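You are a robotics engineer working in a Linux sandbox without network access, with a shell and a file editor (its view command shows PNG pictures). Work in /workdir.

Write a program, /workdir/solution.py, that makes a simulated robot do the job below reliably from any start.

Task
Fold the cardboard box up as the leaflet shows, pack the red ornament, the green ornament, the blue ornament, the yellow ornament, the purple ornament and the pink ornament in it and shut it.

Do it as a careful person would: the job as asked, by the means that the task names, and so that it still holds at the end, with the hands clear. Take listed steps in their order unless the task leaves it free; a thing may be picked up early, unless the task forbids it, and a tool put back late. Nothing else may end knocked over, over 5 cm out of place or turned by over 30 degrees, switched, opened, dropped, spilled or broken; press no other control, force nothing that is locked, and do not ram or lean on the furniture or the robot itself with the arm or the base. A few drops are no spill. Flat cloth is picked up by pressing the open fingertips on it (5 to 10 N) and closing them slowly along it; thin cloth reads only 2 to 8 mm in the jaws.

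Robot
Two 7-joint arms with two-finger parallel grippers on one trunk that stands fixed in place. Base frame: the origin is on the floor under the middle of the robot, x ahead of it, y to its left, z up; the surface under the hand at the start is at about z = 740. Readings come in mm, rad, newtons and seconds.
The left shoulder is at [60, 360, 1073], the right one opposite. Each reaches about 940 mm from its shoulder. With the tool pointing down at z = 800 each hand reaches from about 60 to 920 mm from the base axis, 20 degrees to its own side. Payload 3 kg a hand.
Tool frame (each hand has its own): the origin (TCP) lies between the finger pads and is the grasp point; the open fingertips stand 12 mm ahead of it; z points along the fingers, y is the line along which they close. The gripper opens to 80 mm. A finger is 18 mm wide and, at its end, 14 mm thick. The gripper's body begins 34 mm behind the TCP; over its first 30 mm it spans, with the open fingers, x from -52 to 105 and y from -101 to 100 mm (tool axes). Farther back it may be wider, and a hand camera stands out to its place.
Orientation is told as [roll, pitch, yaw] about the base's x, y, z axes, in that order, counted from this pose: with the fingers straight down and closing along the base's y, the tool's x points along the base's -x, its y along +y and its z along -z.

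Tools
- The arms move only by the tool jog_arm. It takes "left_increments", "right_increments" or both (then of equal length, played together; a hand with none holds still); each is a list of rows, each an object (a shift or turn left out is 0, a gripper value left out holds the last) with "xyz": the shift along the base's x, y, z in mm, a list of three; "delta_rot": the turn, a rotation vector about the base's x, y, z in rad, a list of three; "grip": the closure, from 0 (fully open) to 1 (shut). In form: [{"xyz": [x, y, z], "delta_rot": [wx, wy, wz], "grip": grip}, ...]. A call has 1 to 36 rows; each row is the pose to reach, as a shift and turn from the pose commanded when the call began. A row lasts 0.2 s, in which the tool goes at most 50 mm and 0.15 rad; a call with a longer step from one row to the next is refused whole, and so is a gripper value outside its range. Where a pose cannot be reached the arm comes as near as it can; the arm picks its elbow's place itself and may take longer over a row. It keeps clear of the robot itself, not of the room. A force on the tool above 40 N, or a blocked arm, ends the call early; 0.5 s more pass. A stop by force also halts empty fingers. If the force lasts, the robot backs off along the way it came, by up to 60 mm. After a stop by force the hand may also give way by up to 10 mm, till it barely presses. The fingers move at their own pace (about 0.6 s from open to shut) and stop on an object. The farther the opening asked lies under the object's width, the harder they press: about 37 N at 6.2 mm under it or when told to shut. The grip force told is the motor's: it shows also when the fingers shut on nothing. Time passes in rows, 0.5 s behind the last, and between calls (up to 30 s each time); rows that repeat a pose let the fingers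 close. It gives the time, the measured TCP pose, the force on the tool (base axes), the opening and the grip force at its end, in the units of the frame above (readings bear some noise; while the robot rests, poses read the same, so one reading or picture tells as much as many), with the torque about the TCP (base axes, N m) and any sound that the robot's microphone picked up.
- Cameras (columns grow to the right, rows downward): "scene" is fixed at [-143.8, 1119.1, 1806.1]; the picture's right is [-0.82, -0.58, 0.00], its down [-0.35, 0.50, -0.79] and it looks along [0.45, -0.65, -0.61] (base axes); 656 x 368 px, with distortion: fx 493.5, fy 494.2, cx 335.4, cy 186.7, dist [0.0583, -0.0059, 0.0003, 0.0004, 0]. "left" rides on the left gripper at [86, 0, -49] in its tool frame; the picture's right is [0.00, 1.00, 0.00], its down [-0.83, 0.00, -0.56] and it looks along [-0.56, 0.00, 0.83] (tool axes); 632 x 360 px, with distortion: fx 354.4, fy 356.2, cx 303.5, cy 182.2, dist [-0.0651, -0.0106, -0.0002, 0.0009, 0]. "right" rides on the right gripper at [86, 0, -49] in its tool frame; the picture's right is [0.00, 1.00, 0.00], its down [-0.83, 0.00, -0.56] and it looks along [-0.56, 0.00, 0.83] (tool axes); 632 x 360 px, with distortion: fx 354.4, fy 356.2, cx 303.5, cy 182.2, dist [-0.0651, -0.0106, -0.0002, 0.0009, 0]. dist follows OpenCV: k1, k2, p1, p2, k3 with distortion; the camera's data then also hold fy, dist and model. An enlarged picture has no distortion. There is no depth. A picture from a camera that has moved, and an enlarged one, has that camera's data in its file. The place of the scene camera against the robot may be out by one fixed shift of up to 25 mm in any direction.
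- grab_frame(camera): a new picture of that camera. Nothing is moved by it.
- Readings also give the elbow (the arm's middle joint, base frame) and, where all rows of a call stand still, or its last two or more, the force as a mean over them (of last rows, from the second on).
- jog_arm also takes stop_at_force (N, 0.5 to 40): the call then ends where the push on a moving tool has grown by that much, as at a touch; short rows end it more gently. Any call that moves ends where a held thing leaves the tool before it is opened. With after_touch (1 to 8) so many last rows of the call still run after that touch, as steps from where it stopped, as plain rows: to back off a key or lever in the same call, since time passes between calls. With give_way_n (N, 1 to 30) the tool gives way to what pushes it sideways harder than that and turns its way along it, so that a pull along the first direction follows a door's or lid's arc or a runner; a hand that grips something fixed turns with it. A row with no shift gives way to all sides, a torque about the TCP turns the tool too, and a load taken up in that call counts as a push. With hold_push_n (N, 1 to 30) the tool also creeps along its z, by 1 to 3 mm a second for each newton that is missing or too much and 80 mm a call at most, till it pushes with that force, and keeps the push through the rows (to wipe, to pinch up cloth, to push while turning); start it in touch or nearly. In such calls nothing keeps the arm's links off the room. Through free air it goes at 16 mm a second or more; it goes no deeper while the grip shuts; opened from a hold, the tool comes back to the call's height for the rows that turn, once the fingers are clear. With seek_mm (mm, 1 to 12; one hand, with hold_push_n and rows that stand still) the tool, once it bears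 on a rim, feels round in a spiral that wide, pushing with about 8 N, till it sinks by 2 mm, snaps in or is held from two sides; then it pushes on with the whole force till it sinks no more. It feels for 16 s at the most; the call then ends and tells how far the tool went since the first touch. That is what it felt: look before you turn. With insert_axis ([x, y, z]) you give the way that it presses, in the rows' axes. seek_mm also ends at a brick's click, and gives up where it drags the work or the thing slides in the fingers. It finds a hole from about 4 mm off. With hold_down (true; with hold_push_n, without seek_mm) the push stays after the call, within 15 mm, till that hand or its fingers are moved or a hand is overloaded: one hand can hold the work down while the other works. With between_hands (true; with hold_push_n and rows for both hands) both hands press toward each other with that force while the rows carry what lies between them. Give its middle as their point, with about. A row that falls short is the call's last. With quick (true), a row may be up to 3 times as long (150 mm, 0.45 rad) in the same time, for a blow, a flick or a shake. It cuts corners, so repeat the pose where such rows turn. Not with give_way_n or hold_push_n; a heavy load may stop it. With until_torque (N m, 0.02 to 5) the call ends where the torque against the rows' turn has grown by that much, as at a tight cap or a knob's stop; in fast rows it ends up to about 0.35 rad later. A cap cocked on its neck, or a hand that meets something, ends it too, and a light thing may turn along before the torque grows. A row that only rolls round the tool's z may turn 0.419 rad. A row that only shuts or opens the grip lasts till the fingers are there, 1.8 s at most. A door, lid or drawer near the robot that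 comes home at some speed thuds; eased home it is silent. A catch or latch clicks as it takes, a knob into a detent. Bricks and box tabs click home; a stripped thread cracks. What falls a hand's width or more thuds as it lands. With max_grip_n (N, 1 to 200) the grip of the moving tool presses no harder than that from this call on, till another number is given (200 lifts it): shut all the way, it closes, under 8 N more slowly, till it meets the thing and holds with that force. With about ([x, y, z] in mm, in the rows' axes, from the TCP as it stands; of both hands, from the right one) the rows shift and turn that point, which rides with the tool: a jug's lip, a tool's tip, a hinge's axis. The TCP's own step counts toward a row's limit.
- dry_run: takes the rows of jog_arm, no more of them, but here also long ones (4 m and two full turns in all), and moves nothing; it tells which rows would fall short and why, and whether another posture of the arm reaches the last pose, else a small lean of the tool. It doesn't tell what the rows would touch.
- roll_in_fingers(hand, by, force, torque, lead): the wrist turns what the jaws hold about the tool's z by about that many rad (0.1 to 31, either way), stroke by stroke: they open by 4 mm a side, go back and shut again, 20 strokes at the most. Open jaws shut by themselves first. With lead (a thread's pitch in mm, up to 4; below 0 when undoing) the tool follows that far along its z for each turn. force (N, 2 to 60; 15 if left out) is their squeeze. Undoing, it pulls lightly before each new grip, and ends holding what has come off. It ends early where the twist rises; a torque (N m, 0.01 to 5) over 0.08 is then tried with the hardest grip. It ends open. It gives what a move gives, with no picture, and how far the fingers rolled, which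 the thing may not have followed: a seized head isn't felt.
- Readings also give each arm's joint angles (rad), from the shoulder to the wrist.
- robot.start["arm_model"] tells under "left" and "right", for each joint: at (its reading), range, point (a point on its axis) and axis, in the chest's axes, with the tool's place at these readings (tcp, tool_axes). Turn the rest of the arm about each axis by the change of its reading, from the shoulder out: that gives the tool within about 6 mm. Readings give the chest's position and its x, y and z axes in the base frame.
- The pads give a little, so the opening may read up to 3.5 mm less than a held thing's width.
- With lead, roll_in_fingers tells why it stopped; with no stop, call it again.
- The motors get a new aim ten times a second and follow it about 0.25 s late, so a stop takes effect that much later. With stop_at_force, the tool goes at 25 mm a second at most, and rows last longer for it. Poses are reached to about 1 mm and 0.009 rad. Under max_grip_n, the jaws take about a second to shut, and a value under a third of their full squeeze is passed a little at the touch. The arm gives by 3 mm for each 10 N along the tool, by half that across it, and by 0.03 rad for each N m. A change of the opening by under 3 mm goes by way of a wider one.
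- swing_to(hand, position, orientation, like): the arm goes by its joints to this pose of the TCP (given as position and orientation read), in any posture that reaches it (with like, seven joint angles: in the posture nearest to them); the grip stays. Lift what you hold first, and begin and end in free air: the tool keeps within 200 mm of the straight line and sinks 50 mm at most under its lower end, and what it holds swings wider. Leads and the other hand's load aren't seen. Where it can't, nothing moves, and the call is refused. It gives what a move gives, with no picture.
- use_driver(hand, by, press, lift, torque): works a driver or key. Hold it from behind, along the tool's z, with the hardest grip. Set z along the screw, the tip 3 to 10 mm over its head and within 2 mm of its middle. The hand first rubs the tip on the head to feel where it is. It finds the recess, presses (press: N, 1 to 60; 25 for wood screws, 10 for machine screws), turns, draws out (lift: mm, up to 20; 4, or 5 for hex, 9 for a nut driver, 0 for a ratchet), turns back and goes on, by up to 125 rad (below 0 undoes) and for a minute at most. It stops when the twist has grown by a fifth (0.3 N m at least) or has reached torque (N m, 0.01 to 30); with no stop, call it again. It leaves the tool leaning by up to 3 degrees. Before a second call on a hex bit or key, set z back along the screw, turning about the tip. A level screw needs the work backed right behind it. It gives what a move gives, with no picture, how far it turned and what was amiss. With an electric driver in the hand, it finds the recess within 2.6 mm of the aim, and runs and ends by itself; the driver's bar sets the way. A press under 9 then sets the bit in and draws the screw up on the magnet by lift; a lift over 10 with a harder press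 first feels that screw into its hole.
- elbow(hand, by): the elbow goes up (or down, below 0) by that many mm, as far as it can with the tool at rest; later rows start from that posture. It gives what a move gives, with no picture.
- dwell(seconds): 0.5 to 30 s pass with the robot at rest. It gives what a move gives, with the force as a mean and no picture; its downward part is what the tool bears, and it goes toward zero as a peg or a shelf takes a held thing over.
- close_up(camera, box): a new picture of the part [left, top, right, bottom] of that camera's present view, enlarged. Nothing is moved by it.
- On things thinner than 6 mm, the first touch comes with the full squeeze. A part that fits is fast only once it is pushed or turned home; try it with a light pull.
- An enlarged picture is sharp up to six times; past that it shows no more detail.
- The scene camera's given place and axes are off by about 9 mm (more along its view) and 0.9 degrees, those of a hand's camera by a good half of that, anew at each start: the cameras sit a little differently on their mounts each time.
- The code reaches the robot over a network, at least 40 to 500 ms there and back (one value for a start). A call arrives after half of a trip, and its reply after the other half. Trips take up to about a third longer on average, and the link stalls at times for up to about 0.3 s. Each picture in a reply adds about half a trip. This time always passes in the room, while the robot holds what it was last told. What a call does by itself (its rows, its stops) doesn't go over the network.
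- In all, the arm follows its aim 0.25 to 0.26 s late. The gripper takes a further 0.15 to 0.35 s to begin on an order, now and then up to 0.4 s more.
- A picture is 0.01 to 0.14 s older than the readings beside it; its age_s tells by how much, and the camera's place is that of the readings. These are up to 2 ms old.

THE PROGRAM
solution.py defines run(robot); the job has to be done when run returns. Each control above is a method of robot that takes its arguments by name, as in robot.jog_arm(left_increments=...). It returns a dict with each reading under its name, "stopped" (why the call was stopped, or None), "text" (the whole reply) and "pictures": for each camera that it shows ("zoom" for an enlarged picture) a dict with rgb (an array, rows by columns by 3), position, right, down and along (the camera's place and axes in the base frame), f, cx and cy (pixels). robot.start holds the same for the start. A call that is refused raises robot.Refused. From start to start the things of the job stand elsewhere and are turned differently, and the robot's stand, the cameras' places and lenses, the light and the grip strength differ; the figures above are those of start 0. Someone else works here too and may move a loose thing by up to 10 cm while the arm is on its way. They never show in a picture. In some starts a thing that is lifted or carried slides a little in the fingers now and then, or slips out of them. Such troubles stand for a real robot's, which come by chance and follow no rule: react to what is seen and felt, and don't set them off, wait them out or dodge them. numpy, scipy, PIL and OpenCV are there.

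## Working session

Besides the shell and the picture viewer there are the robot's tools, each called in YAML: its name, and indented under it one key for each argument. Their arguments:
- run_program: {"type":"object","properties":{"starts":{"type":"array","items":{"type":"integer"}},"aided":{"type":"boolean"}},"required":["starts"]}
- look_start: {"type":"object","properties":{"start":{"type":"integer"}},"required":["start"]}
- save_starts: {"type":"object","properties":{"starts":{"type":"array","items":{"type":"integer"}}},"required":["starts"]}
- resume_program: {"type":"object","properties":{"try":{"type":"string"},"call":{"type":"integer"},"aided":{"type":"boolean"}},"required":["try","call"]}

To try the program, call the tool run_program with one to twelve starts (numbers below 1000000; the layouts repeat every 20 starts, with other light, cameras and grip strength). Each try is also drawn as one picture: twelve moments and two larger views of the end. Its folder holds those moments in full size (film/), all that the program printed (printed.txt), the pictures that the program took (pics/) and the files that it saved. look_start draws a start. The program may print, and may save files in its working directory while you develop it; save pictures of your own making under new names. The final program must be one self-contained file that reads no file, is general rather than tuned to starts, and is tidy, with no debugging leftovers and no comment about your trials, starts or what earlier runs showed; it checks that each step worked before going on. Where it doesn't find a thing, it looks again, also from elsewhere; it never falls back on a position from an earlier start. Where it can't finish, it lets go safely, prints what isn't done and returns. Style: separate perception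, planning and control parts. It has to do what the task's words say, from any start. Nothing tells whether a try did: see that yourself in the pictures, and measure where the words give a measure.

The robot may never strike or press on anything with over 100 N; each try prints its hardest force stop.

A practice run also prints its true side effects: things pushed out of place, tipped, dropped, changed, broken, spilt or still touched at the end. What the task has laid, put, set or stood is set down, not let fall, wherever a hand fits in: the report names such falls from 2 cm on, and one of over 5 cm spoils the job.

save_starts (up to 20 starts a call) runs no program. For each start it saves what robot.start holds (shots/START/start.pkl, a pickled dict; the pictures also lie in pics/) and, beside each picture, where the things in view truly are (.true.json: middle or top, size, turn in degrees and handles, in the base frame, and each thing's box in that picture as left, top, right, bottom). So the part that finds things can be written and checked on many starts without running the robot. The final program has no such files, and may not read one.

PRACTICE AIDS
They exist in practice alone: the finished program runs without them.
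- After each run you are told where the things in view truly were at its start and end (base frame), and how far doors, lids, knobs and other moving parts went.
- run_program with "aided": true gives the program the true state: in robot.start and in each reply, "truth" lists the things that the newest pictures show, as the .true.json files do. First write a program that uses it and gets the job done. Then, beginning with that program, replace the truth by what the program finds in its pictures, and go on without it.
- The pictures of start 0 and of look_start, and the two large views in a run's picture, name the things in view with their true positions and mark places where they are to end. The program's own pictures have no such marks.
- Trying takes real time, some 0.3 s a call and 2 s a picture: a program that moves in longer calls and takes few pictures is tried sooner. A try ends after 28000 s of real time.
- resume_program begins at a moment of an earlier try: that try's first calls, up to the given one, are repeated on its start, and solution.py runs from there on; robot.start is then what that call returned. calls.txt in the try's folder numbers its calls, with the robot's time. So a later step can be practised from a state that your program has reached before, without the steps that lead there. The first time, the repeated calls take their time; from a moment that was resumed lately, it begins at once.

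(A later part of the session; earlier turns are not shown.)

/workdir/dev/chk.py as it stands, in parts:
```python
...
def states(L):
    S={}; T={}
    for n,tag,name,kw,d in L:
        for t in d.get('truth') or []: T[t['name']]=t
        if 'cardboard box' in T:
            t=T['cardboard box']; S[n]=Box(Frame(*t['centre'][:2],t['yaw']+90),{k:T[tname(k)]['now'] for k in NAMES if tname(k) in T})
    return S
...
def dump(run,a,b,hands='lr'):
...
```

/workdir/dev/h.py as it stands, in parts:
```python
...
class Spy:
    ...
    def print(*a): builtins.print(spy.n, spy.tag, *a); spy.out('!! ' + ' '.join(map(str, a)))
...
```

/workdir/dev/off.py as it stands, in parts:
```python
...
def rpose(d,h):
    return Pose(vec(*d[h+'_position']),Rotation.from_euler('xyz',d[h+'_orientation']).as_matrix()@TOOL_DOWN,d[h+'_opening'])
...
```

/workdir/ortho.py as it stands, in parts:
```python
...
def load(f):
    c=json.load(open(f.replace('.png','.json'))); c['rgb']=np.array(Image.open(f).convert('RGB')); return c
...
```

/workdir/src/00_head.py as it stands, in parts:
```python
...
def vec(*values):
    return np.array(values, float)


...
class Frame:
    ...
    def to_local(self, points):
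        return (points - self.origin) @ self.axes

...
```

run_program:
  starts: [20,22,25,26,28]
  aided: true

```text
start 20: the program ran to its end; ended at 695 s after 393 calls; force stops 1, the hardest at 40 N; side effects: none; picture: runs/077_start20/film.png
truly, at the start (base frame, mm): cardboard box middle [513.0, 139.0, 741.0], turned -89.0 degrees; red ornament middle [434.0, -52.0, 754.0], turned -90.0 degrees; cardboard box inside top [515.0, 139.0, 743.0], turned -89.0 degrees; green ornament middle [434.0, -128.0, 754.0], turned -73.0 degrees; blue ornament middle [510.0, -52.0, 754.0], turned -56.0 degrees; yellow ornament middle [510.0, -128.0, 754.0], turned -39.0 degrees; purple ornament middle [586.0, -52.0, 754.0], turned -22.0 degrees; pink ornament middle [586.0, -128.0, 754.0], turned -5.0 degrees; folded red t-shirt middle [713.0, -272.0, 770.0], turned -89.0 degrees; folded red t-shirt middle [708.0, -268.0, 750.0], turned -91.0 degrees; cardboard box left back ear middle [600.0, 246.0, 741.0], turned to 0.0 degrees (shut 90.0, open 0.0); blue t-shirt middle [477.0, -310.0, 766.0]; cardboard box left side middle [512.0, 245.0, 741.0], turned to 0.0 degrees (shut 90.0, open 0.0); cardboard box left lid wing middle [687.0, 237.0, 741.0], turned to 0.0 degrees (shut 90.0, open 0.0); grey tray middle [468.0, -310.0, 760.0], turned 90.0 degrees; green t-shirt middle [501.0, 435.0, 766.0]
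truly, at the end (base frame, mm): cardboard box inside top [495.0, 148.0, 743.0], turned -89.0 degrees; cardboard box left lid wing middle [495.0, 231.0, 765.0], turned to 87.5 degrees (shut 90.0, open 0.0); cardboard box right lid wing middle [497.0, 65.0, 765.0], turned to 87.3 degrees (shut 90.0, open 0.0); cardboard box left side middle [492.0, 234.0, 761.0], turned to 91.2 degrees (shut 90.0, open 0.0); cardboard box right side middle [494.0, 62.0, 761.0], turned to 90.4 degrees (shut 90.0, open 0.0); cardboard box lid middle [498.0, 148.0, 779.0], turned to 91.2 degrees (shut 90.0, open 0.0); cardboard box wall top middle [427.0, 147.0, 781.0], turned to 82.4 degrees (shut 90.0, open 0.0); cardboard box back wall middle [562.0, 149.0, 761.0], turned to 89.7 degrees (shut 90.0, open 0.0); cardboard box lid flap middle [434.0, 147.0, 763.0], turned to 88.9 degrees (shut 90.0, open 0.0); drying board middle [510.0, -90.0, 743.0], turned -90.0 degrees; cardboard box inner wall middle [431.0, 147.0, 762.0], turned to 96.4 degrees (shut 90.0, open 0.0); cardboard box front wall middle [424.0, 147.0, 761.0], turned to 89.3 degrees (shut 90.0, open 0.0); green t-shirt middle [501.0, 435.0, 766.0]; cream tray middle [510.0, 435.0, 760.0], turned -90.0 degrees; box leaflet middle [886.0, 115.0, 873.0], turned -89.0 degrees; grey tray middle [468.0, -310.0, 760.0], turned 90.0 degrees
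truly, parts that move: cardboard box left back ear turns from 90 (shut) to 0 (open) degrees: 0 at the start, -73.2 to 165.2 on the way, 95.9 at the end; cardboard box left side turns from 90 (shut) to 0 (open) degrees: 0 at the start, 0 to 161 on the way, 91.2 at the end; cardboard box left lid wing turns from 90 (shut) to 0 (open) degrees: 0 at the start, 0 to 114.5 on the way, 87.5 at the end; cardboard box inner wall turns from 90 (shut) to 0 (open) degrees: 0 at the start, -1 to 113.4 on the way, 96.4 at the end; cardboard box wall top turns from 90 (shut) to 0 (open) degrees: -0 at the start, -1.5 to 98.7 on the way, 82.4 at the end; cardboard box front wall turns from 90 (shut) to 0 (open) degrees: -0 at the start, -1.1 to 91.3 on the way, 89.3 at the end; cardboard box right side turns from 90 (shut) to 0 (open) degrees: 0 at the start, 0 to 157.6 on the way, 90.4 at the end; cardboard box left front ear turns from 90 (shut) to 0 (open) degrees: 0 at the start, -72.7 to 158.4 on the way, 89.5 at the end
33 crease_side left Try 1: the arm was stopped: stopped in row 14 (right hand): the force on the tool passed its limit at 40 N (the readings are from after the stop); the commanded pose is now the measured one.
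259 pack_all Try 1: the fingers met something beside the red ornament.
393 shut_lid ALL DONE 694 s

start 22: the program ran to its end; ended at 750 s after 385 calls; force stops 2, the hardest at 40 N; side effects: none; picture: runs/077_start22/film.png
truly, at the start (base frame, mm): cardboard box middle [386.0, 134.0, 741.0], turned -72.0 degrees; red ornament middle [334.0, -52.0, 754.0], turned -90.0 degrees; cardboard box inside top [388.0, 135.0, 743.0], turned -72.0 degrees; green ornament middle [334.0, -128.0, 754.0], turned -73.0 degrees; blue ornament middle [410.0, -52.0, 754.0], turned -56.0 degrees; yellow ornament middle [410.0, -128.0, 754.0], turned -39.0 degrees; purple ornament middle [486.0, -52.0, 754.0], turned -22.0 degrees; pink ornament middle [486.0, -128.0, 754.0], turned -5.0 degrees; folded red t-shirt middle [613.0, -272.0, 770.0], turned -89.0 degrees; cardboard box lid flap middle [625.0, 211.0, 741.0], turned to 0.0 degrees (shut 90.0, open 0.0); box leaflet middle [776.0, 75.0, 873.0], turned -94.0 degrees; blue t-shirt middle [377.0, -310.0, 766.0]; folded red t-shirt middle [607.0, -268.0, 750.0], turned -91.0 degrees; cardboard box lid middle [550.0, 187.0, 741.0], turned to 0.0 degrees (shut 90.0, open 0.0); grey tray middle [368.0, -310.0, 760.0], turned 90.0 degrees; drying board middle [410.0, -90.0, 743.0], turned -90.0 degrees
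truly, at the end (base frame, mm): cardboard box inside top [450.0, 146.0, 743.0], turned -88.0 degrees; cardboard box right lid wing middle [456.0, 63.0, 765.0], turned to 87.4 degrees (shut 90.0, open 0.0); cardboard box left lid wing middle [449.0, 229.0, 765.0], turned to 87.3 degrees (shut 90.0, open 0.0); cardboard box right side middle [452.0, 60.0, 761.0], turned to 91.0 degrees (shut 90.0, open 0.0); cardboard box left side middle [445.0, 232.0, 761.0], turned to 90.7 degrees (shut 90.0, open 0.0); cardboard box lid middle [455.0, 146.0, 780.0], turned to 92.8 degrees (shut 90.0, open 0.0); cardboard box wall top middle [382.0, 143.0, 781.0], turned to 81.6 degrees (shut 90.0, open 0.0); cardboard box back wall middle [518.0, 149.0, 761.0], turned to 87.9 degrees (shut 90.0, open 0.0); cardboard box lid flap middle [390.0, 143.0, 764.0], turned to 86.8 degrees (shut 90.0, open 0.0); cardboard box inner wall middle [386.0, 143.0, 762.0], turned to 97.2 degrees (shut 90.0, open 0.0); cardboard box front wall middle [379.0, 143.0, 761.0], turned to 89.3 degrees (shut 90.0, open 0.0); drying board middle [410.0, -90.0, 743.0], turned -90.0 degrees; green t-shirt middle [401.0, 434.0, 766.0]; cream tray middle [410.0, 435.0, 760.0], turned -90.0 degrees; box leaflet middle [776.0, 75.0, 873.0], turned -94.0 degrees; folded red t-shirt middle [613.0, -272.0, 770.0], turned -89.0 degrees
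truly, parts that move: cardboard box lid flap turns from 90 (shut) to 0 (open) degrees: 0 at the start, 0 to 105.8 on the way, 86.8 at the end; cardboard box lid turns from 90 (shut) to 0 (open) degrees: 0 at the start, 0 to 92.8 on the way, 92.8 at the end; cardboard box right side turns from 90 (shut) to 0 (open) degrees: 0 at the start, 0 to 159.2 on the way, 91 at the end; cardboard box right front ear turns from 90 (shut) to 0 (open) degrees: 0 at the start, -66.2 to 156.6 on the way, 89.5 at the end; cardboard box right back ear turns from 90 (shut) to 0 (open) degrees: 0 at the start, -66.6 to 165.1 on the way, 96.1 at the end; cardboard box left side turns from 90 (shut) to 0 (open) degrees: 0 at the start, -0.1 to 160.9 on the way, 90.7 at the end; cardboard box left back ear turns from 90 (shut) to 0 (open) degrees: 0 at the start, -73 to 162.8 on the way, 95.1 at the end; cardboard box left front ear turns from 90 (shut) to 0 (open) degrees: 0 at the start, -72.6 to 161.3 on the way, 89.5 at the end
13 square_up Try 1: the arm was stopped: stopped in row 4 (left hand): the force on the tool passed its limit at 40 N (the readings are from after the stop); the commanded pose is now the measured one.
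66 crease_side right Try 1: the arm was stopped: stopped in row 5 (left hand): the force on the tool passed its limit at 40 N (the readings are from after the stop); the commanded pose is now the measured one.
385 shut_lid ALL DONE 749 s

start 25: the program ran to its end; ended at 786 s after 422 calls; force stops 0; side effects: none; picture: runs/077_start25/film.png
truly, at the start (base frame, mm): cardboard box middle [609.0, 150.0, 741.0], turned -77.0 degrees; red ornament middle [462.0, -33.0, 754.0], turned -96.0 degrees; cardboard box inside top [611.0, 150.0, 743.0], turned -77.0 degrees; green ornament middle [454.0, -109.0, 754.0], turned -79.0 degrees; blue ornament middle [538.0, -41.0, 754.0], turned -62.0 degrees; yellow ornament middle [530.0, -117.0, 754.0], turned -45.0 degrees; purple ornament middle [614.0, -49.0, 754.0], turned -28.0 degrees; pink ornament middle [606.0, -125.0, 754.0], turned -11.0 degrees; blue t-shirt middle [577.0, -310.0, 766.0]; grey tray middle [568.0, -310.0, 760.0], turned 90.0 degrees; cardboard box back wall middle [696.0, 170.0, 741.0], turned to -0.0 degrees (shut 90.0, open 0.0); cardboard box left side middle [585.0, 253.0, 741.0], turned to 0.0 degrees (shut 90.0, open 0.0); cardboard box left back ear middle [670.0, 273.0, 741.0], turned to 0.0 degrees (shut 90.0, open 0.0); cardboard box front wall middle [523.0, 130.0, 741.0], turned to -0.0 degrees (shut 90.0, open 0.0); cardboard box lid middle [777.0, 190.0, 741.0], turned to 0.0 degrees (shut 90.0, open 0.0); cardboard box left lid wing middle [757.0, 284.0, 741.0], turned to 0.0 degrees (shut 90.0, open 0.0)
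truly, at the end (base frame, mm): cardboard box inside top [504.0, 156.0, 743.0], turned -88.0 degrees; cardboard box right lid wing middle [509.0, 73.0, 765.0], turned to 87.3 degrees (shut 90.0, open 0.0); cardboard box left lid wing middle [502.0, 239.0, 765.0], turned to 87.5 degrees (shut 90.0, open 0.0); cardboard box right side middle [506.0, 70.0, 761.0], turned to 90.5 degrees (shut 90.0, open 0.0); cardboard box left side middle [499.0, 242.0, 761.0], turned to 91.4 degrees (shut 90.0, open 0.0); cardboard box lid middle [508.0, 156.0, 779.0], turned to 91.2 degrees (shut 90.0, open 0.0); cardboard box wall top middle [437.0, 153.0, 781.0], turned to 81.5 degrees (shut 90.0, open 0.0); cardboard box back wall middle [572.0, 159.0, 761.0], turned to 89.8 degrees (shut 90.0, open 0.0); drying board middle [534.0, -79.0, 743.0], turned -96.0 degrees; cardboard box lid flap middle [444.0, 154.0, 763.0], turned to 88.9 degrees (shut 90.0, open 0.0); cardboard box inner wall middle [440.0, 153.0, 762.0], turned to 97.4 degrees (shut 90.0, open 0.0); cardboard box front wall middle [433.0, 153.0, 761.0], turned to 89.3 degrees (shut 90.0, open 0.0); green t-shirt middle [601.0, 440.0, 766.0]; cream tray middle [610.0, 442.0, 760.0], turned -90.0 degrees; grey tray middle [568.0, -310.0, 760.0], turned 90.0 degrees
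truly, parts that move: cardboard box back wall turns from 90 (shut) to 0 (open) degrees: -0 at the start, -0 to 90.9 on the way, 89.8 at the end; cardboard box left side turns from 90 (shut) to 0 (open) degrees: 0 at the start, 0 to 159.8 on the way, 91.4 at the end; cardboard box left back ear turns from 90 (shut) to 0 (open) degrees: 0 at the start, -68.2 to 164.9 on the way, 96.1 at the end; cardboard box front wall turns from 90 (shut) to 0 (open) degrees: -0 at the start, -0 to 90.8 on the way, 89.3 at the end; cardboard box lid turns from 90 (shut) to 0 (open) degrees: 0 at the start, 0 to 91.2 on the way, 91.2 at the end; cardboard box left lid wing turns from 90 (shut) to 0 (open) degrees: 0 at the start, -0.1 to 109 on the way, 87.5 at the end; cardboard box right front ear turns from 90 (shut) to 0 (open) degrees: 0 at the start, -55.1 to 155.7 on the way, 89.5 at the end; cardboard box right side turns from 90 (shut) to 0 (open) degrees: 0 at the start, 0 to 155.9 on the way, 90.5 at the end
270 pack_all Try 1: the blue ornament slipped out of the fingers.
296 pack_all Try 2: the blue ornament slipped out of the fingers.
351 pack_all Try 3: the pink ornament is not where it was.
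422 shut_lid ALL DONE 785 s

start 26: the program ran to its end; ended at 652 s after 426 calls; force stops 3, the hardest at 40 N; side effects: none; picture: runs/077_start26/film.png
truly, at the start (base frame, mm): cardboard box middle [388.0, 148.0, 741.0], turned -103.0 degrees; red ornament middle [403.0, -45.0, 754.0], turned -91.0 degrees; cardboard box inside top [389.0, 147.0, 743.0], turned -103.0 degrees; green ornament middle [402.0, -121.0, 754.0], turned -74.0 degrees; blue ornament middle [479.0, -46.0, 754.0], turned -57.0 degrees; yellow ornament middle [479.0, -122.0, 754.0], turned -40.0 degrees; purple ornament middle [555.0, -47.0, 754.0], turned -23.0 degrees; pink ornament middle [554.0, -123.0, 754.0], turned -6.0 degrees; cardboard box left lid wing middle [579.0, 204.0, 741.0], turned to 0.0 degrees (shut 90.0, open 0.0); cardboard box left back ear middle [496.0, 232.0, 741.0], turned to 0.0 degrees (shut 90.0, open 0.0); cardboard box lid middle [556.0, 110.0, 741.0], turned to -0.0 degrees (shut 90.0, open 0.0); cardboard box left side middle [411.0, 251.0, 741.0], turned to 0.0 degrees (shut 90.0, open 0.0); cardboard box back wall middle [474.0, 128.0, 741.0], turned to -0.0 degrees (shut 90.0, open 0.0); cardboard box lid flap middle [633.0, 93.0, 741.0], turned to 0.0 degrees (shut 90.0, open 0.0); green t-shirt middle [451.0, 434.0, 766.0]; cream tray middle [460.0, 435.0, 760.0], turned -90.0 degrees
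truly, at the end (base frame, mm): cardboard box inside top [502.0, 156.0, 743.0], turned -88.0 degrees; cardboard box right lid wing middle [506.0, 73.0, 765.0], turned to 87.0 degrees (shut 90.0, open 0.0); cardboard box left lid wing middle [501.0, 238.0, 765.0], turned to 87.4 degrees (shut 90.0, open 0.0); cardboard box right side middle [503.0, 69.0, 761.0], turned to 89.4 degrees (shut 90.0, open 0.0); cardboard box left side middle [498.0, 242.0, 761.0], turned to 91.2 degrees (shut 90.0, open 0.0); cardboard box lid middle [506.0, 156.0, 779.0], turned to 91.4 degrees (shut 90.0, open 0.0); cardboard box wall top middle [434.0, 154.0, 781.0], turned to 80.6 degrees (shut 90.0, open 0.0); cardboard box back wall middle [570.0, 157.0, 761.0], turned to 89.6 degrees (shut 90.0, open 0.0); cardboard box lid flap middle [442.0, 154.0, 763.0], turned to 88.7 degrees (shut 90.0, open 0.0); cardboard box inner wall middle [438.0, 154.0, 762.0], turned to 98.3 degrees (shut 90.0, open 0.0); drying board middle [479.0, -84.0, 743.0], turned -91.0 degrees; cardboard box front wall middle [431.0, 154.0, 761.0], turned to 89.3 degrees (shut 90.0, open 0.0); green t-shirt middle [451.0, 450.0, 766.0]; cream tray middle [461.0, 452.0, 760.0], turned -90.0 degrees; box leaflet middle [839.0, 89.0, 873.0], turned -92.0 degrees; folded red t-shirt middle [657.0, -268.0, 750.0], turned -91.0 degrees
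truly, parts that move: cardboard box left lid wing turns from 90 (shut) to 0 (open) degrees: 0 at the start, 0 to 106.4 on the way, 87.4 at the end; cardboard box left back ear turns from 90 (shut) to 0 (open) degrees: 0 at the start, -70.3 to 166.4 on the way, 96.2 at the end; cardboard box lid turns from 90 (shut) to 0 (open) degrees: -0 at the start, -0 to 91.4 on the way, 91.4 at the end; cardboard box left side turns from 90 (shut) to 0 (open) degrees: 0 at the start, 0 to 160.3 on the way, 91.2 at the end; cardboard box back wall turns from 90 (shut) to 0 (open) degrees: -0 at the start, -0 to 90.8 on the way, 89.6 at the end; cardboard box lid flap turns from 90 (shut) to 0 (open) degrees: 0 at the start, -0.5 to 104.6 on the way, 88.7 at the end; cardboard box right lid wing turns from 90 (shut) to 0 (open) degrees: 0 at the start, 0 to 104 on the way, 87 at the end; cardboard box front wall turns from 90 (shut) to 0 (open) degrees: -0 at the start, -0 to 90.7 on the way, 89.3 at the end
13 square_up Try 1: the arm was stopped: stopped in row 19 (left hand): the force on the tool passed its limit at 40 N (the readings are from after the stop); the commanded pose is now the measured one.
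27 square_up Try 2: the arm was stopped: stopped in row 18 (left hand): the force on the tool passed its limit at 40 N (the readings are from after the stop); the commanded pose is now the measured one.
41 square_up Try 3: the arm was stopped: stopped in row 11 (left hand): the force on the tool passed its limit at 40 N (the readings are from after the stop); the commanded pose is now the measured one.
168 roll_front Try 1: the tabs did not click home.
426 shut_lid ALL DONE 652 s

start 28: the program ran to its end; ended at 639 s after 394 calls; force stops 1, the hardest at 40 N; side effects: none; picture: runs/077_start28/film.png
truly, at the start (base frame, mm): cardboard box middle [412.0, 119.0, 741.0], turned -95.0 degrees; red ornament middle [421.0, -87.0, 754.0], turned -92.0 degrees; cardboard box inside top [414.0, 119.0, 743.0], turned -95.0 degrees; green ornament middle [418.0, -163.0, 754.0], turned -75.0 degrees; blue ornament middle [497.0, -89.0, 754.0], turned -58.0 degrees; yellow ornament middle [494.0, -165.0, 754.0], turned -41.0 degrees; purple ornament middle [573.0, -92.0, 754.0], turned -24.0 degrees; pink ornament middle [570.0, -168.0, 754.0], turned -7.0 degrees; blue t-shirt middle [427.0, -360.0, 766.0]; grey tray middle [418.0, -360.0, 760.0], turned 90.0 degrees; drying board middle [496.0, -127.0, 743.0], turned -92.0 degrees; folded red t-shirt middle [663.0, -322.0, 770.0], turned -89.0 degrees; folded red t-shirt middle [658.0, -318.0, 750.0], turned -91.0 degrees; cardboard box left back ear middle [510.0, 216.0, 741.0], turned to 0.0 degrees (shut 90.0, open 0.0); cardboard box left lid wing middle [595.0, 199.0, 741.0], turned to 0.0 degrees (shut 90.0, open 0.0); cardboard box back wall middle [501.0, 111.0, 741.0], turned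 to -0.0 degrees (shut 90.0, open 0.0)
truly, at the end (base frame, mm): cardboard box inside top [502.0, 109.0, 743.0], turned -89.0 degrees; cardboard box right lid wing middle [504.0, 26.0, 765.0], turned to 87.2 degrees (shut 90.0, open 0.0); cardboard box left lid wing middle [503.0, 192.0, 765.0], turned to 87.5 degrees (shut 90.0, open 0.0); cardboard box right side middle [501.0, 23.0, 761.0], turned to 90.0 degrees (shut 90.0, open 0.0); cardboard box left side middle [499.0, 195.0, 761.0], turned to 91.4 degrees (shut 90.0, open 0.0); cardboard box right back ear middle [565.0, 45.0, 761.0], turned to 94.7 degrees (shut 90.0, open 0.0); cardboard box lid middle [506.0, 109.0, 780.0], turned to 92.1 degrees (shut 90.0, open 0.0); cardboard box wall top middle [434.0, 108.0, 781.0], turned to 82.5 degrees (shut 90.0, open 0.0); cardboard box back wall middle [570.0, 110.0, 761.0], turned to 88.7 degrees (shut 90.0, open 0.0); cardboard box lid flap middle [442.0, 108.0, 763.0], turned to 87.7 degrees (shut 90.0, open 0.0); drying board middle [496.0, -127.0, 743.0], turned -92.0 degrees; cardboard box inner wall middle [438.0, 108.0, 762.0], turned to 96.3 degrees (shut 90.0, open 0.0); cardboard box front wall middle [431.0, 108.0, 761.0], turned to 89.3 degrees (shut 90.0, open 0.0); green t-shirt middle [451.0, 391.0, 766.0]; cream tray middle [460.0, 392.0, 760.0], turned -91.0 degrees; box leaflet middle [832.0, 72.0, 873.0], turned -92.0 degrees
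truly, parts that move: cardboard box left back ear turns from 90 (shut) to 0 (open) degrees: 0 at the start, -70.3 to 166.7 on the way, 96.7 at the end; cardboard box left lid wing turns from 90 (shut) to 0 (open) degrees: 0 at the start, -0.1 to 107.6 on the way, 87.5 at the end; cardboard box back wall turns from 90 (shut) to 0 (open) degrees: -0 at the start, -0 to 90.8 on the way, 88.7 at the end; cardboard box right back ear turns from 90 (shut) to 0 (open) degrees: 0 at the start, -55.2 to 163.1 on the way, 94.7 at the end; cardboard box right side turns from 90 (shut) to 0 (open) degrees: 0 at the start, 0 to 155.9 on the way, 90 at the end; cardboard box right lid wing turns from 90 (shut) to 0 (open) degrees: 0 at the start, -0.3 to 99.9 on the way, 87.2 at the end; cardboard box left front ear turns from 90 (shut) to 0 (open) degrees: 0 at the start, -69.9 to 157.9 on the way, 89.5 at the end; cardboard box left side turns from 90 (shut) to 0 (open) degrees: 0 at the start, -0.1 to 160.3 on the way, 91.4 at the end
13 square_up Try 1: the arm was stopped: stopped in row 24 (right hand): the force on the tool passed its limit at 40 N (the readings are from after the stop); the commanded pose is now the measured one.
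272 pack_all Try 1: the green ornament slipped out of the fingers.
394 shut_lid ALL DONE 639 s
```

```bash
cd /workdir; cat > /tmp/a.py <<'E'
exec(open('/workdir/dev/chk.py').read())
def pos(run,a,b,keys=('cardboard box','cream tray')):
    L=load(run); last=None
    for n,tag,name,kw,d in L[a:b+1]:
        T={t['name']:t for t in d.get('truth') or []}
        s=' '.join('%s %s %s t%s'%(k[:5],T[k]['centre'],T[k].get('yaw'),T[k].get('tilt')) for k in keys if k in T)
        if name=='jog_arm' and s!=last: print(n,s); last=s
print('26'); dump('077_start26',12,13); dump('077_start26',26,27); dump('077_start26',40,41); pos('077_start26',9,60)
print('22'); dump('077_start22',12,13); pos('077_start22',12,13); dump('077_start22',64,66)
print('28'); dump('077_start28',12,13); pos('077_start28',12,13)
print('20'); dump('077_start20',31,33)
E
timeout 200 python3 /tmp/a.py | cut -c1-200 | sed 's/ [lr][bf]e-\?[0-9]*//g; s/stopped in //; s/: the force.*//'
```

```text
26
12 jog l11r11  | l [ -1.2 114.    4.3] o47.8 F[-2  1  8] | r [   0.  -115.4    4.1] o48.2 F[-1 -2  8]  
13 jog l36r36  | l [-10.1 115.2   4.3] o48.2 F[1 1 3] | r [  10.7 -113.1    4.4] o47.9 F[ 1 -1  2]  row 19 (left hand)
26 jog l11r11  | l [  0.  114.5   4.2] o47.8 F[-2  2 10] | r [  -0.  -115.     4.2] o47.7 F[-3 -4  8]  
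27 jog l29r29  | l [  4.6 114.6   4.5] o48.1 F[0 0 0] | r [   6.7 -115.     4.4] o48.2 F[0 0 2]  row 18 (left hand)
40 jog l11r11  | l [ -0.9 113.9   4.3] o48.0 F[1 3 5] | r [  -0.6 -116.3    4.4] o48.0 F[-2 -2  6]  
41 jog l17r17  | l [  0.4 113.2   4.5] o48.0 F[-1  0  1] | r [   0.4 -115.7    4.5] o47.9 F[ 0 -2  2]  row 11 (left hand)
9 cardb [388.0, 148.0, 741.0] -103.0 t0
13 cardb [393.0, 151.0, 741.0] -91.0 t0
15 cardb [394.0, 151.0, 742.0] -91.0 t0
26 cardb [394.0, 151.0, 741.0] -91.0 t0
27 cardb [428.0, 152.0, 742.0] -90.0 t0
28 cardb [429.0, 152.0, 741.0] -90.0 t0
29 cardb [429.0, 152.0, 742.0] -90.0 t0
40 cardb [429.0, 153.0, 741.0] -90.0 t0
41 cardb [446.0, 153.0, 741.0] -90.0 t0
42 cardb [446.0, 153.0, 742.0] -90.0 t0
43 cardb [446.0, 153.0, 741.0] -90.0 t0
44 cardb [446.0, 153.0, 742.0] -90.0 t0
45 cardb [446.0, 153.0, 741.0] -90.0 t0
55 cardb [462.0, 152.0, 741.0] -89.0 t0
56 cardb [462.0, 152.0, 742.0] -89.0 t0
22
12 jog l11r11  | l [  0.4 117.    4.3] o48.1 F[ 0  2 10] | r [   0.2 -114.2    4.7] o48.1 F[-3 -3  5]  
13 jog l27r27  | l [  2.3 116.6   4.5] o48.1 F[0 1 2] | r [  -1.5 -114.3    4.7] o48.1 F[-1  0  1]  row 4 (left hand)
12 cardb [386.0, 134.0, 741.0] -72.0 t0
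13 cardb [386.0, 135.0, 742.0] -73.0 t0
65 jog r11l11  | l [-0.  97.2 32.1] o48.0 F[0 1 0] | r [   0.7 -120.2   24.7] o48.1 F[ 0 -1  0] ls94 rs54 
66 jog r5l5  | l [-0.8 93.1 13.9] o48.0 F[1 1 1] | r [   0.7 -119.5   24.8] o48.1 F[ 1 -1  1] ls106 rs55 row 5 (left hand)
28
12 jog l11r11  | l [  1.1 115.3   4.3] o48.2 F[0 2 8] | r [  -1.1 -113.7    4.3] o47.8 F[-1 -1  5]  
13 jog l28r28  | l [  0.4 114.    4.5] o48.0 F[0 1 1] | r [   6.5 -115.     4.5] o48.2 F[1 0 1]  row 24 (right hand)
12 cardb [412.0, 119.0, 741.0] -95.0 t0
13 cardb [441.0, 107.0, 741.0] -90.0 t0
20
32 jog l11r11  | l [ -1.5 130.2  10.9] o48.0 F[0 3 1] | r [  -1.3 -131.5    9.2] o48.1 F[ 1 -5  2] ls28 rs24 
33 jog l14r14  | l [ -1.2 129.6  10.6] o48.0 F[0 3 1] | r [ -1.3 -97.6  15.1] o48.1 F[ 0 -4  0] rs90 ls30 row 14 (right hand)
```

```bash
cd /workdir; cat >> dev/chk.py <<'E'
def moves(run,key,tol=2,a=0,b=9999):
    """calls at which a thing is first seen at a new place"""
    last=None
    for n,tag,name,kw,d in load(run)[a:b+1]:
        for t in d.get('truth') or []:
            if t['name']==key:
                c=vec(*t['centre'])
                if last is None or np.abs(c-last[1]).max()>tol: print(key,'%s->%d'%(last and seen,n),tag,c,'tilt',t.get('tilt')); last=(n,c)
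                seen=n
E
cat > /tmp/a.py <<'E'
exec(open('/workdir/dev/chk.py').read())
for k in (20,22,25,26,28):
    for key in ('cream tray','drying board','box leaflet'): moves('077_start%d'%k,key)
L=load('077_start26'); ns=[n for n,tag,name,kw,d in L if tag=='roll_front']; dump('077_start26',ns[0],168,'r')
E
timeout 300 python3 /tmp/a.py | grep -v None | cut -c1-200 | sed 's/ [lr][bf]e-\?[0-9]*//g; s/ [lr]s[0-9]\+//g; s/stopped in //; s/: the force.*//'
```

```text
cream tray 5->61 crease_side right [610. 442. 760.] tilt 0
cream tray 92->103 crease_side right [461. 452. 760.] tilt 0
cream tray 36->75 crease_side right [461. 391. 760.] tilt 0
153 jog r36  | r [-53.8 -11.   33.8] o44.5 F[0 2 3] wt76 iw10 fw91 
154 jog r7  | r [-57.2 -10.7  21.6] o44.8 F[ 2 -1  5] wt98 fw90 iw14 
155 jog l2  | r [-56.4 -11.3  21.6] o44.5 F[ 1 -2  5] wt98 fw90 iw14 
156 jog l3  | r [-55.4 -11.2  21.4] o44.5 F[ 0 -1  5] wt98 fw90 iw13 
157 jog r7  | r [-58.1 -10.9  20.3] o28.6 F[ 1 -1  3] wt96 fw87 iw37 row 3 (right hand): the held thing left
158 jog r5  | r [-58.9 -12.4  15.6] o32.1 F[-1  0  0] iw78 fw84 wt65 
159 jog r3  | r [-59.4 -11.5  12.7] o30.5 F[0 0 0] iw84 fw85 wt63 
160 jog r3  | r [-66.4 -11.2  12.8] o9.6 F[0 0 1] fw91 iw110 wt70 
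161 jog r4  | r [-66.6 -11.2  12.1] o9.0 F[ 1  0 -1] fw90 iw111 wt69 
162 jog r4  | r [-66.6 -11.3  12. ] o9.2 F[0 0 0] fw90 iw111 wt70 
163 jog r7  | r [-65.8 -11.5   6.9] o9.2 F[0 1 1] fw90 iw110 wt70 
164 jog r4  | r [-65.9 -11.5   6.7] o9.1 F[0 0 0] fw90 iw110 wt70 
165 jog r6  | r [-65.8 -11.    4.5] o9.1 F[-2 -1  5] fw90 iw109 wt71 
166 jog r4  | r [-65.8 -11.1   4.5] o9.1 F[1 0 6] fw90 iw109 wt71 
167 jog r5  | r [-65.6 -11.6   4.3] o9.1 F[-1  1  8] fw90 iw106 wt75 
168 jog r2  | r [-67.3 -13.1   4.5] o40.3 F[0 0 1] fw90 iw103 wt75 
```

```bash
cd /workdir; cat > /tmp/a.py <<'E'
exec(open('/workdir/dev/chk.py').read())
dump('077_start26',90,104,'l')
L=load('077_start26')
for n in range(90,105): print(n,[t['centre'] for t in L[n][4].get('truth') or [] if t['name'] in('cream tray','green t-shirt')],end='; ')
print([t for t in L[5][4]['truth']+L[4][4]['truth'] if t['name'] in('cream tray','green t-shirt')])
E
timeout 300 python3 /tmp/a.py | cut -c1-900 | sed 's/ [lr][bf]e-\?[0-9]*//g; s/stopped in //; s/: the force.*//'; sed -n 100,145p src/10_model.py
```

```text
90 jog r4l4  | l [ -0.4 110.7 101.8] o48.0 F[ 0 -1  0] ls92 rs54 
93 jog r11l11  | l [-0.3 95.7 33.4] o48.0 F[0 0 0] ls92 rs54 
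94 jog r5l5  | l [ 0.3 94.4  8.2] o48.0 F[0 4 2] ls108 rs61 
95 jog r13l13  | l [ 0.5 95.4  8.3] o48.0 F[0 4 1] ls104 rs126 
96 jog r6l6  | l [ 0.4 95.2  8.3] o48.0 F[0 4 1] ls104 rs135 
97 jog r6l6  | l [ 0.6 94.8  8.5] o47.9 F[0 6 2] ls109 rs139 
98 jog r6l6  | l [ 0.6 93.8  8.5] o47.9 F[0 6 1] ls111 rs144 
99 jog r6l6  | l [-0.3 94.   8.6] o47.9 F[1 6 2] ls115 rs147 
100 jog r6l6  | l [-0.4 93.   8.6] o47.9 F[1 7 2] ls116 rs150 
101 jog r4l4  | l [-0.4 93.   8.6] o47.9 F[1 6 2] ls116 rs152 
102 jog r4l4  | l [-0.4 93.   8.7] o47.9 F[0 7 2] ls116 rs154 
103 jog r10l10  | l [  2.9 136.9  70.8] o47.8 F[0 1 0] rs90 ls92 
104 jog l5r5  | l [ 22.7 128.4 222.1] o80.1 F[ 1  0 -1] rs90 ls92 
90 [[451.0, 434.0, 766.0], [460.0, 435.0, 760.0]]; 91 [[451.0, 434.0, 766.0], [460.0, 435.0, 760.0]]; 92 [[451.0, 434.0, 766.0], [460.0, 435.0, 760.0]]; 93 []; 94 []; 95 []; 96 []; 97 []; 98 []; 99 []; 100 []; 101 []; 102 []; 103 [[451.0, 450.0, 766.0], [461.0, 452.0, 760.0]]; 104 [[451.0, 450.0, 766.0], [461.0, 452.0, 760.0]]; [{'name': 'green t-shirt', 'centre': [451.0, 434.0, 766.0], 'corners': [[461.0, 329.0, 758.0], [557.0, 412.0, 756.0], [436.0, 540.0, 758.0], [363.0, 475.0, 754.0]], 'top_z': 804.0}, {'name': 'green t-shirt', 'centre': [451.0, 434.0, 766.0], 'corners': [[461.0, 329.0, 758.0], [557.0, 412.0, 756.0], [436.0, 540.0, 758.0], [363.0, 475.0, 754.0]], 'top_z': 804.0}]
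            count = int(np.linalg.norm(end - start) / spacing)
            rows += [(index, *(start + (end - start) * (k + 0.5) / count), 0, *unit(end - start), 0, *out, 0)
                     for k in range(count)]
    rows = np.array(rows)
    return rows[:, 0].astype(int), rows[:, 1:4], rows[:, 4:7], rows[:, 7:]


def sample_faces(spacing=5.0):
    """Points all over the panels: the panel's index and the point."""
    grid = np.mgrid[-160:270:spacing, -125:125:spacing, 0:1].reshape(3, -1).T
    panels, points = np.nonzero(np.all(PANEL_SOLIDS[..., :3] @ grid.T < PANEL_SOLIDS[..., 3:], 1))
    return np.concatenate([panels, EDGE_PANEL]), np.concatenate([grid[points], EDGE_POINT])


def block(x0, x1, y0, y1, z0, z1):
    return prism(vec((x0, y0), (x0, y1), (x1, y1), (x1, y0)), z0, z1)


PANEL_SOLIDS = np.array([prism(panel.outline, -PLY, PLY) for panel in PANELS.values()])
EDGE_PANEL, EDGE_POINT, EDGE_ALONG, EDGE_OUT = sample_edges()
EDGE_IS_CUT = np.all([(EDGE_PANEL == k) | np.any((EDGE_POINT + 0.45 * EDGE_OUT) @ solid[:, :3].T > solid[:, 3] + 0.3, 1)
                      for k, solid in enumerate(PANEL_SOLIDS)], 0)
CARD_PANEL, CARD_POINT = sample_faces()

# The hand in its tool frame.
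OPEN, SHUT = 80.0, 0.0
TIP, HALF_FINGER, FINGER = 12.0, 9.0, 14.0      # fingertip ahead of the TCP, half width, thickness
CAMERA_PLACE, CAMERA_SLANT = (86.0, 0.0, -49.0), 34.2
FINGER_SOLIDS = np.array([block(-HALF_FINGER, HALF_FINGER, 0, FINGER, -34, TIP),
                          prism(vec((0, -5.5), (FINGER, -5.5), (26.5, -27), (26.5, -34), (0, -34)),
                                -HALF_FINGER, HALF_FINGER)[:, [2, 0, 1, 3]]])
BODY_SOLIDS = np.array([block(-20, 20, -101, 101, -45, -34), block(-31, 31, -101, 101, -115, -45),
                        block(-52, 0, -25, 25, -90, -45), block(0, 106, -26, 26, -90, -34), block(-57, 57, -57, 57, -330, -105)])


def hand_solids(pose, with_body=True):
    """The two fingers and, if wanted, the gripper's body, its camera and the wrist."""
    finger = moved_solids(FINGER_SOLIDS, np.eye(3), pose.opening / 2 * V)
    parts = [finger, finger * (1, -1, 1, 1)] + [BODY_SOLIDS] * with_body
    return moved_solids(np.concatenate(parts), pose.axes, pose.position)


def clearance(pose, points):
    """How far the hand stays from the nearest of the points."""
    solids = hand_solids(pose)
    return np.min(np.max(solids[..., :3] @ points.T - solids[..., 3:], 1))
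```

```bash
cd /workdir; cat > /tmp/a.py <<'E'
exec(open('/workdir/dev/chk.py').read())
for run in ('076_start21','076_start24','077_start20','077_start22','077_start25','077_start26','077_start28'):
    L=load(run); S=states(L); print(run, 'grip', [round(d['right_grasp_force'],0) for n,tag,name,kw,d in L if tag=='pack_all' and kw.get('max_grip_n')==20][:8])
    for n,tag,name,kw,d in L:
        if tag=='pack_all' and name=='jog_arm' and 'held thing' in d['text']:
            F=S[n].frame; p0=rpose(L[n-1][4],'right'); p=rpose(d,'right'); k=int(d['text'].split('stopped in row ')[1].split()[0]); R=kw['right_increments']
            T={t['name']:t for t in d.get('truth') or [] if 'ornament' in t['name']}
            near=min(T.values(),key=lambda t:np.linalg.norm((vec(*t['centre'])-p.position)[:2])) if T else None
            print('  ',n,'row %d/%d'%(k,len(R)),'from',np.round(F.to_local(p0.position)),'to',np.round(F.to_local(p.position)),'turn %.2f'%np.linalg.norm(R[-1]['delta_rot']),'o%.0f'%p.opening, d['text'].split('\n')[0][-60:] if 0 else '', [l for l in d['text'].split('\n') if l.startswith('heard')])
            prev={}
            for m,_,_,_,e in L[:n]: prev.update({t['name']:t for t in e.get('truth') or []})
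            now={}
            for m,_,_,_,e in L[n:n+28][::-1]: now.update({t['name']:t for t in e.get('truth') or []})
            for c,t in now.items():
                if 'ornament' in c and np.abs(vec(*t['centre'])-prev[c]['centre']).max()>3: print('      ',c[:6],np.round(F.to_local(vec(*t['centre']))),'tilt',t.get('tilt'))
dump('077_start20',255,259,'r')
E
timeout 300 python3 /tmp/a.py | cut -c1-200 | sed 's/ [a-z]\{2,3\}-\?[0-9]\+\b//g'; grep -A4 -B1 "^25[0-9] orn" runs/077_start20/dev.txt | cut -c1-200 | head; grep -B4 "pink ornament is not" runs/077_start25/dev.txt | cut -c1-200
```

```text
076_start21 grip [20.0, 20.0, 20.0, 20.0, 20.0, 20.0, 20.0, 21.0]
   266 row 13/13 from [  31. -187.   26.] to [-32.  27.  71.] turn 0.87 o16  []
       purple [-29. -15.  21.] tilt 34
   340 row 8/21 from [  34. -263.   26.] to [  23. -226.   68.] turn 2.09 o19  []
       pink o [  48. -274.   14.] tilt 0
076_start24 grip [19.0, 18.0, 19.0, 18.0, 19.0, 18.0]
077_start20 grip [17.0, 17.0, 16.0, 17.0, 17.0, 17.0]
077_start22 grip [18.0, 18.0, 18.0, 18.0, 17.0, 19.0]
077_start25 grip [21.0, 21.0, 22.0, 22.0, 22.0, 22.0, 22.0, 23.0]
   267 row 9/15 from [  35. -195.   25.] to [  12. -167.   69.] turn 1.40 o0  []
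       blue o [  27. -188.   14.] tilt 0
   293 row 11/15 from [  28. -187.   26.] to [   6. -158.   68.] turn 1.40 o0  []
       blue o [  15. -175.   14.] tilt 0
077_start26 grip [18.0, 18.0, 18.0, 18.0, 18.0, 18.0]
077_start28 grip [20.0, 19.0, 19.0, 19.0, 20.0, 19.0, 20.0]
   269 row 8/10 from [ -77. -268.   27.] to [  10. -111.   69.] turn 0.26 o7  []
       green  [ -49. -219.   14.] tilt 0
256 jog r7  | r [ -59.5 -199.6   63.4] o59.7 F[0 0 1] 
258 jog r3  | r [ -59.5 -199.6   38.7] o59.7 F[ 0 -1  0] 
259 jog r8  | r [ -59.8 -198.4   22.3] o59.7 F[0 0 1] stopped in row 7 (right hand): the force on the to
250  452s look lr  found 0.96 err [-1.  -0.1] -0.1
255 orn red [-1.5  0.8 -0. ] gre [-1.4  0.2 -0. ] blu [-1.3  0.2 -0. ] yel [-1.6  0.2 -0. ] pur [-1.5 -0.1 -0. ] pin [-1.6  0.1  0. ] | 
257 orn red [-1.9  1.   0.9] gre [-2.4  2.   1.8] blu [-1.3  1.4 -0.1]
!! Try 1: the fingers met something beside the red ornament.
266  474s look lr  found 0.94 err [-0.9 -0.1] -0.1
271  477s look lr  found 0.95 err [-1.  -0.2] -0.0
276 orn red [-2.2  1.  -0. ] gre [-1.6  0.5 -0. ] blu [-1.6  0.4 -0. ] yel [-1.8  0.4 -0. ] pur [-1.7  0.1 -0. ] pin [-1.9  0.3  0. ] | 
339 orn pur [-0.4  0.8  0.6] pin [-0.8  2.3  2.1]
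345  642s check found 0.94 err [ 1.6 -0.4] -0.1
349 orn red [1.7 1.5 0. ] gre [ 1.4  1.2 -0. ] yel [0.5 0.4 1. ] pur [0.3 0.8 1.2]
351 orn pin [-0.   0.1  0.9]
!! Try 3: the pink ornament is not where it was.
```

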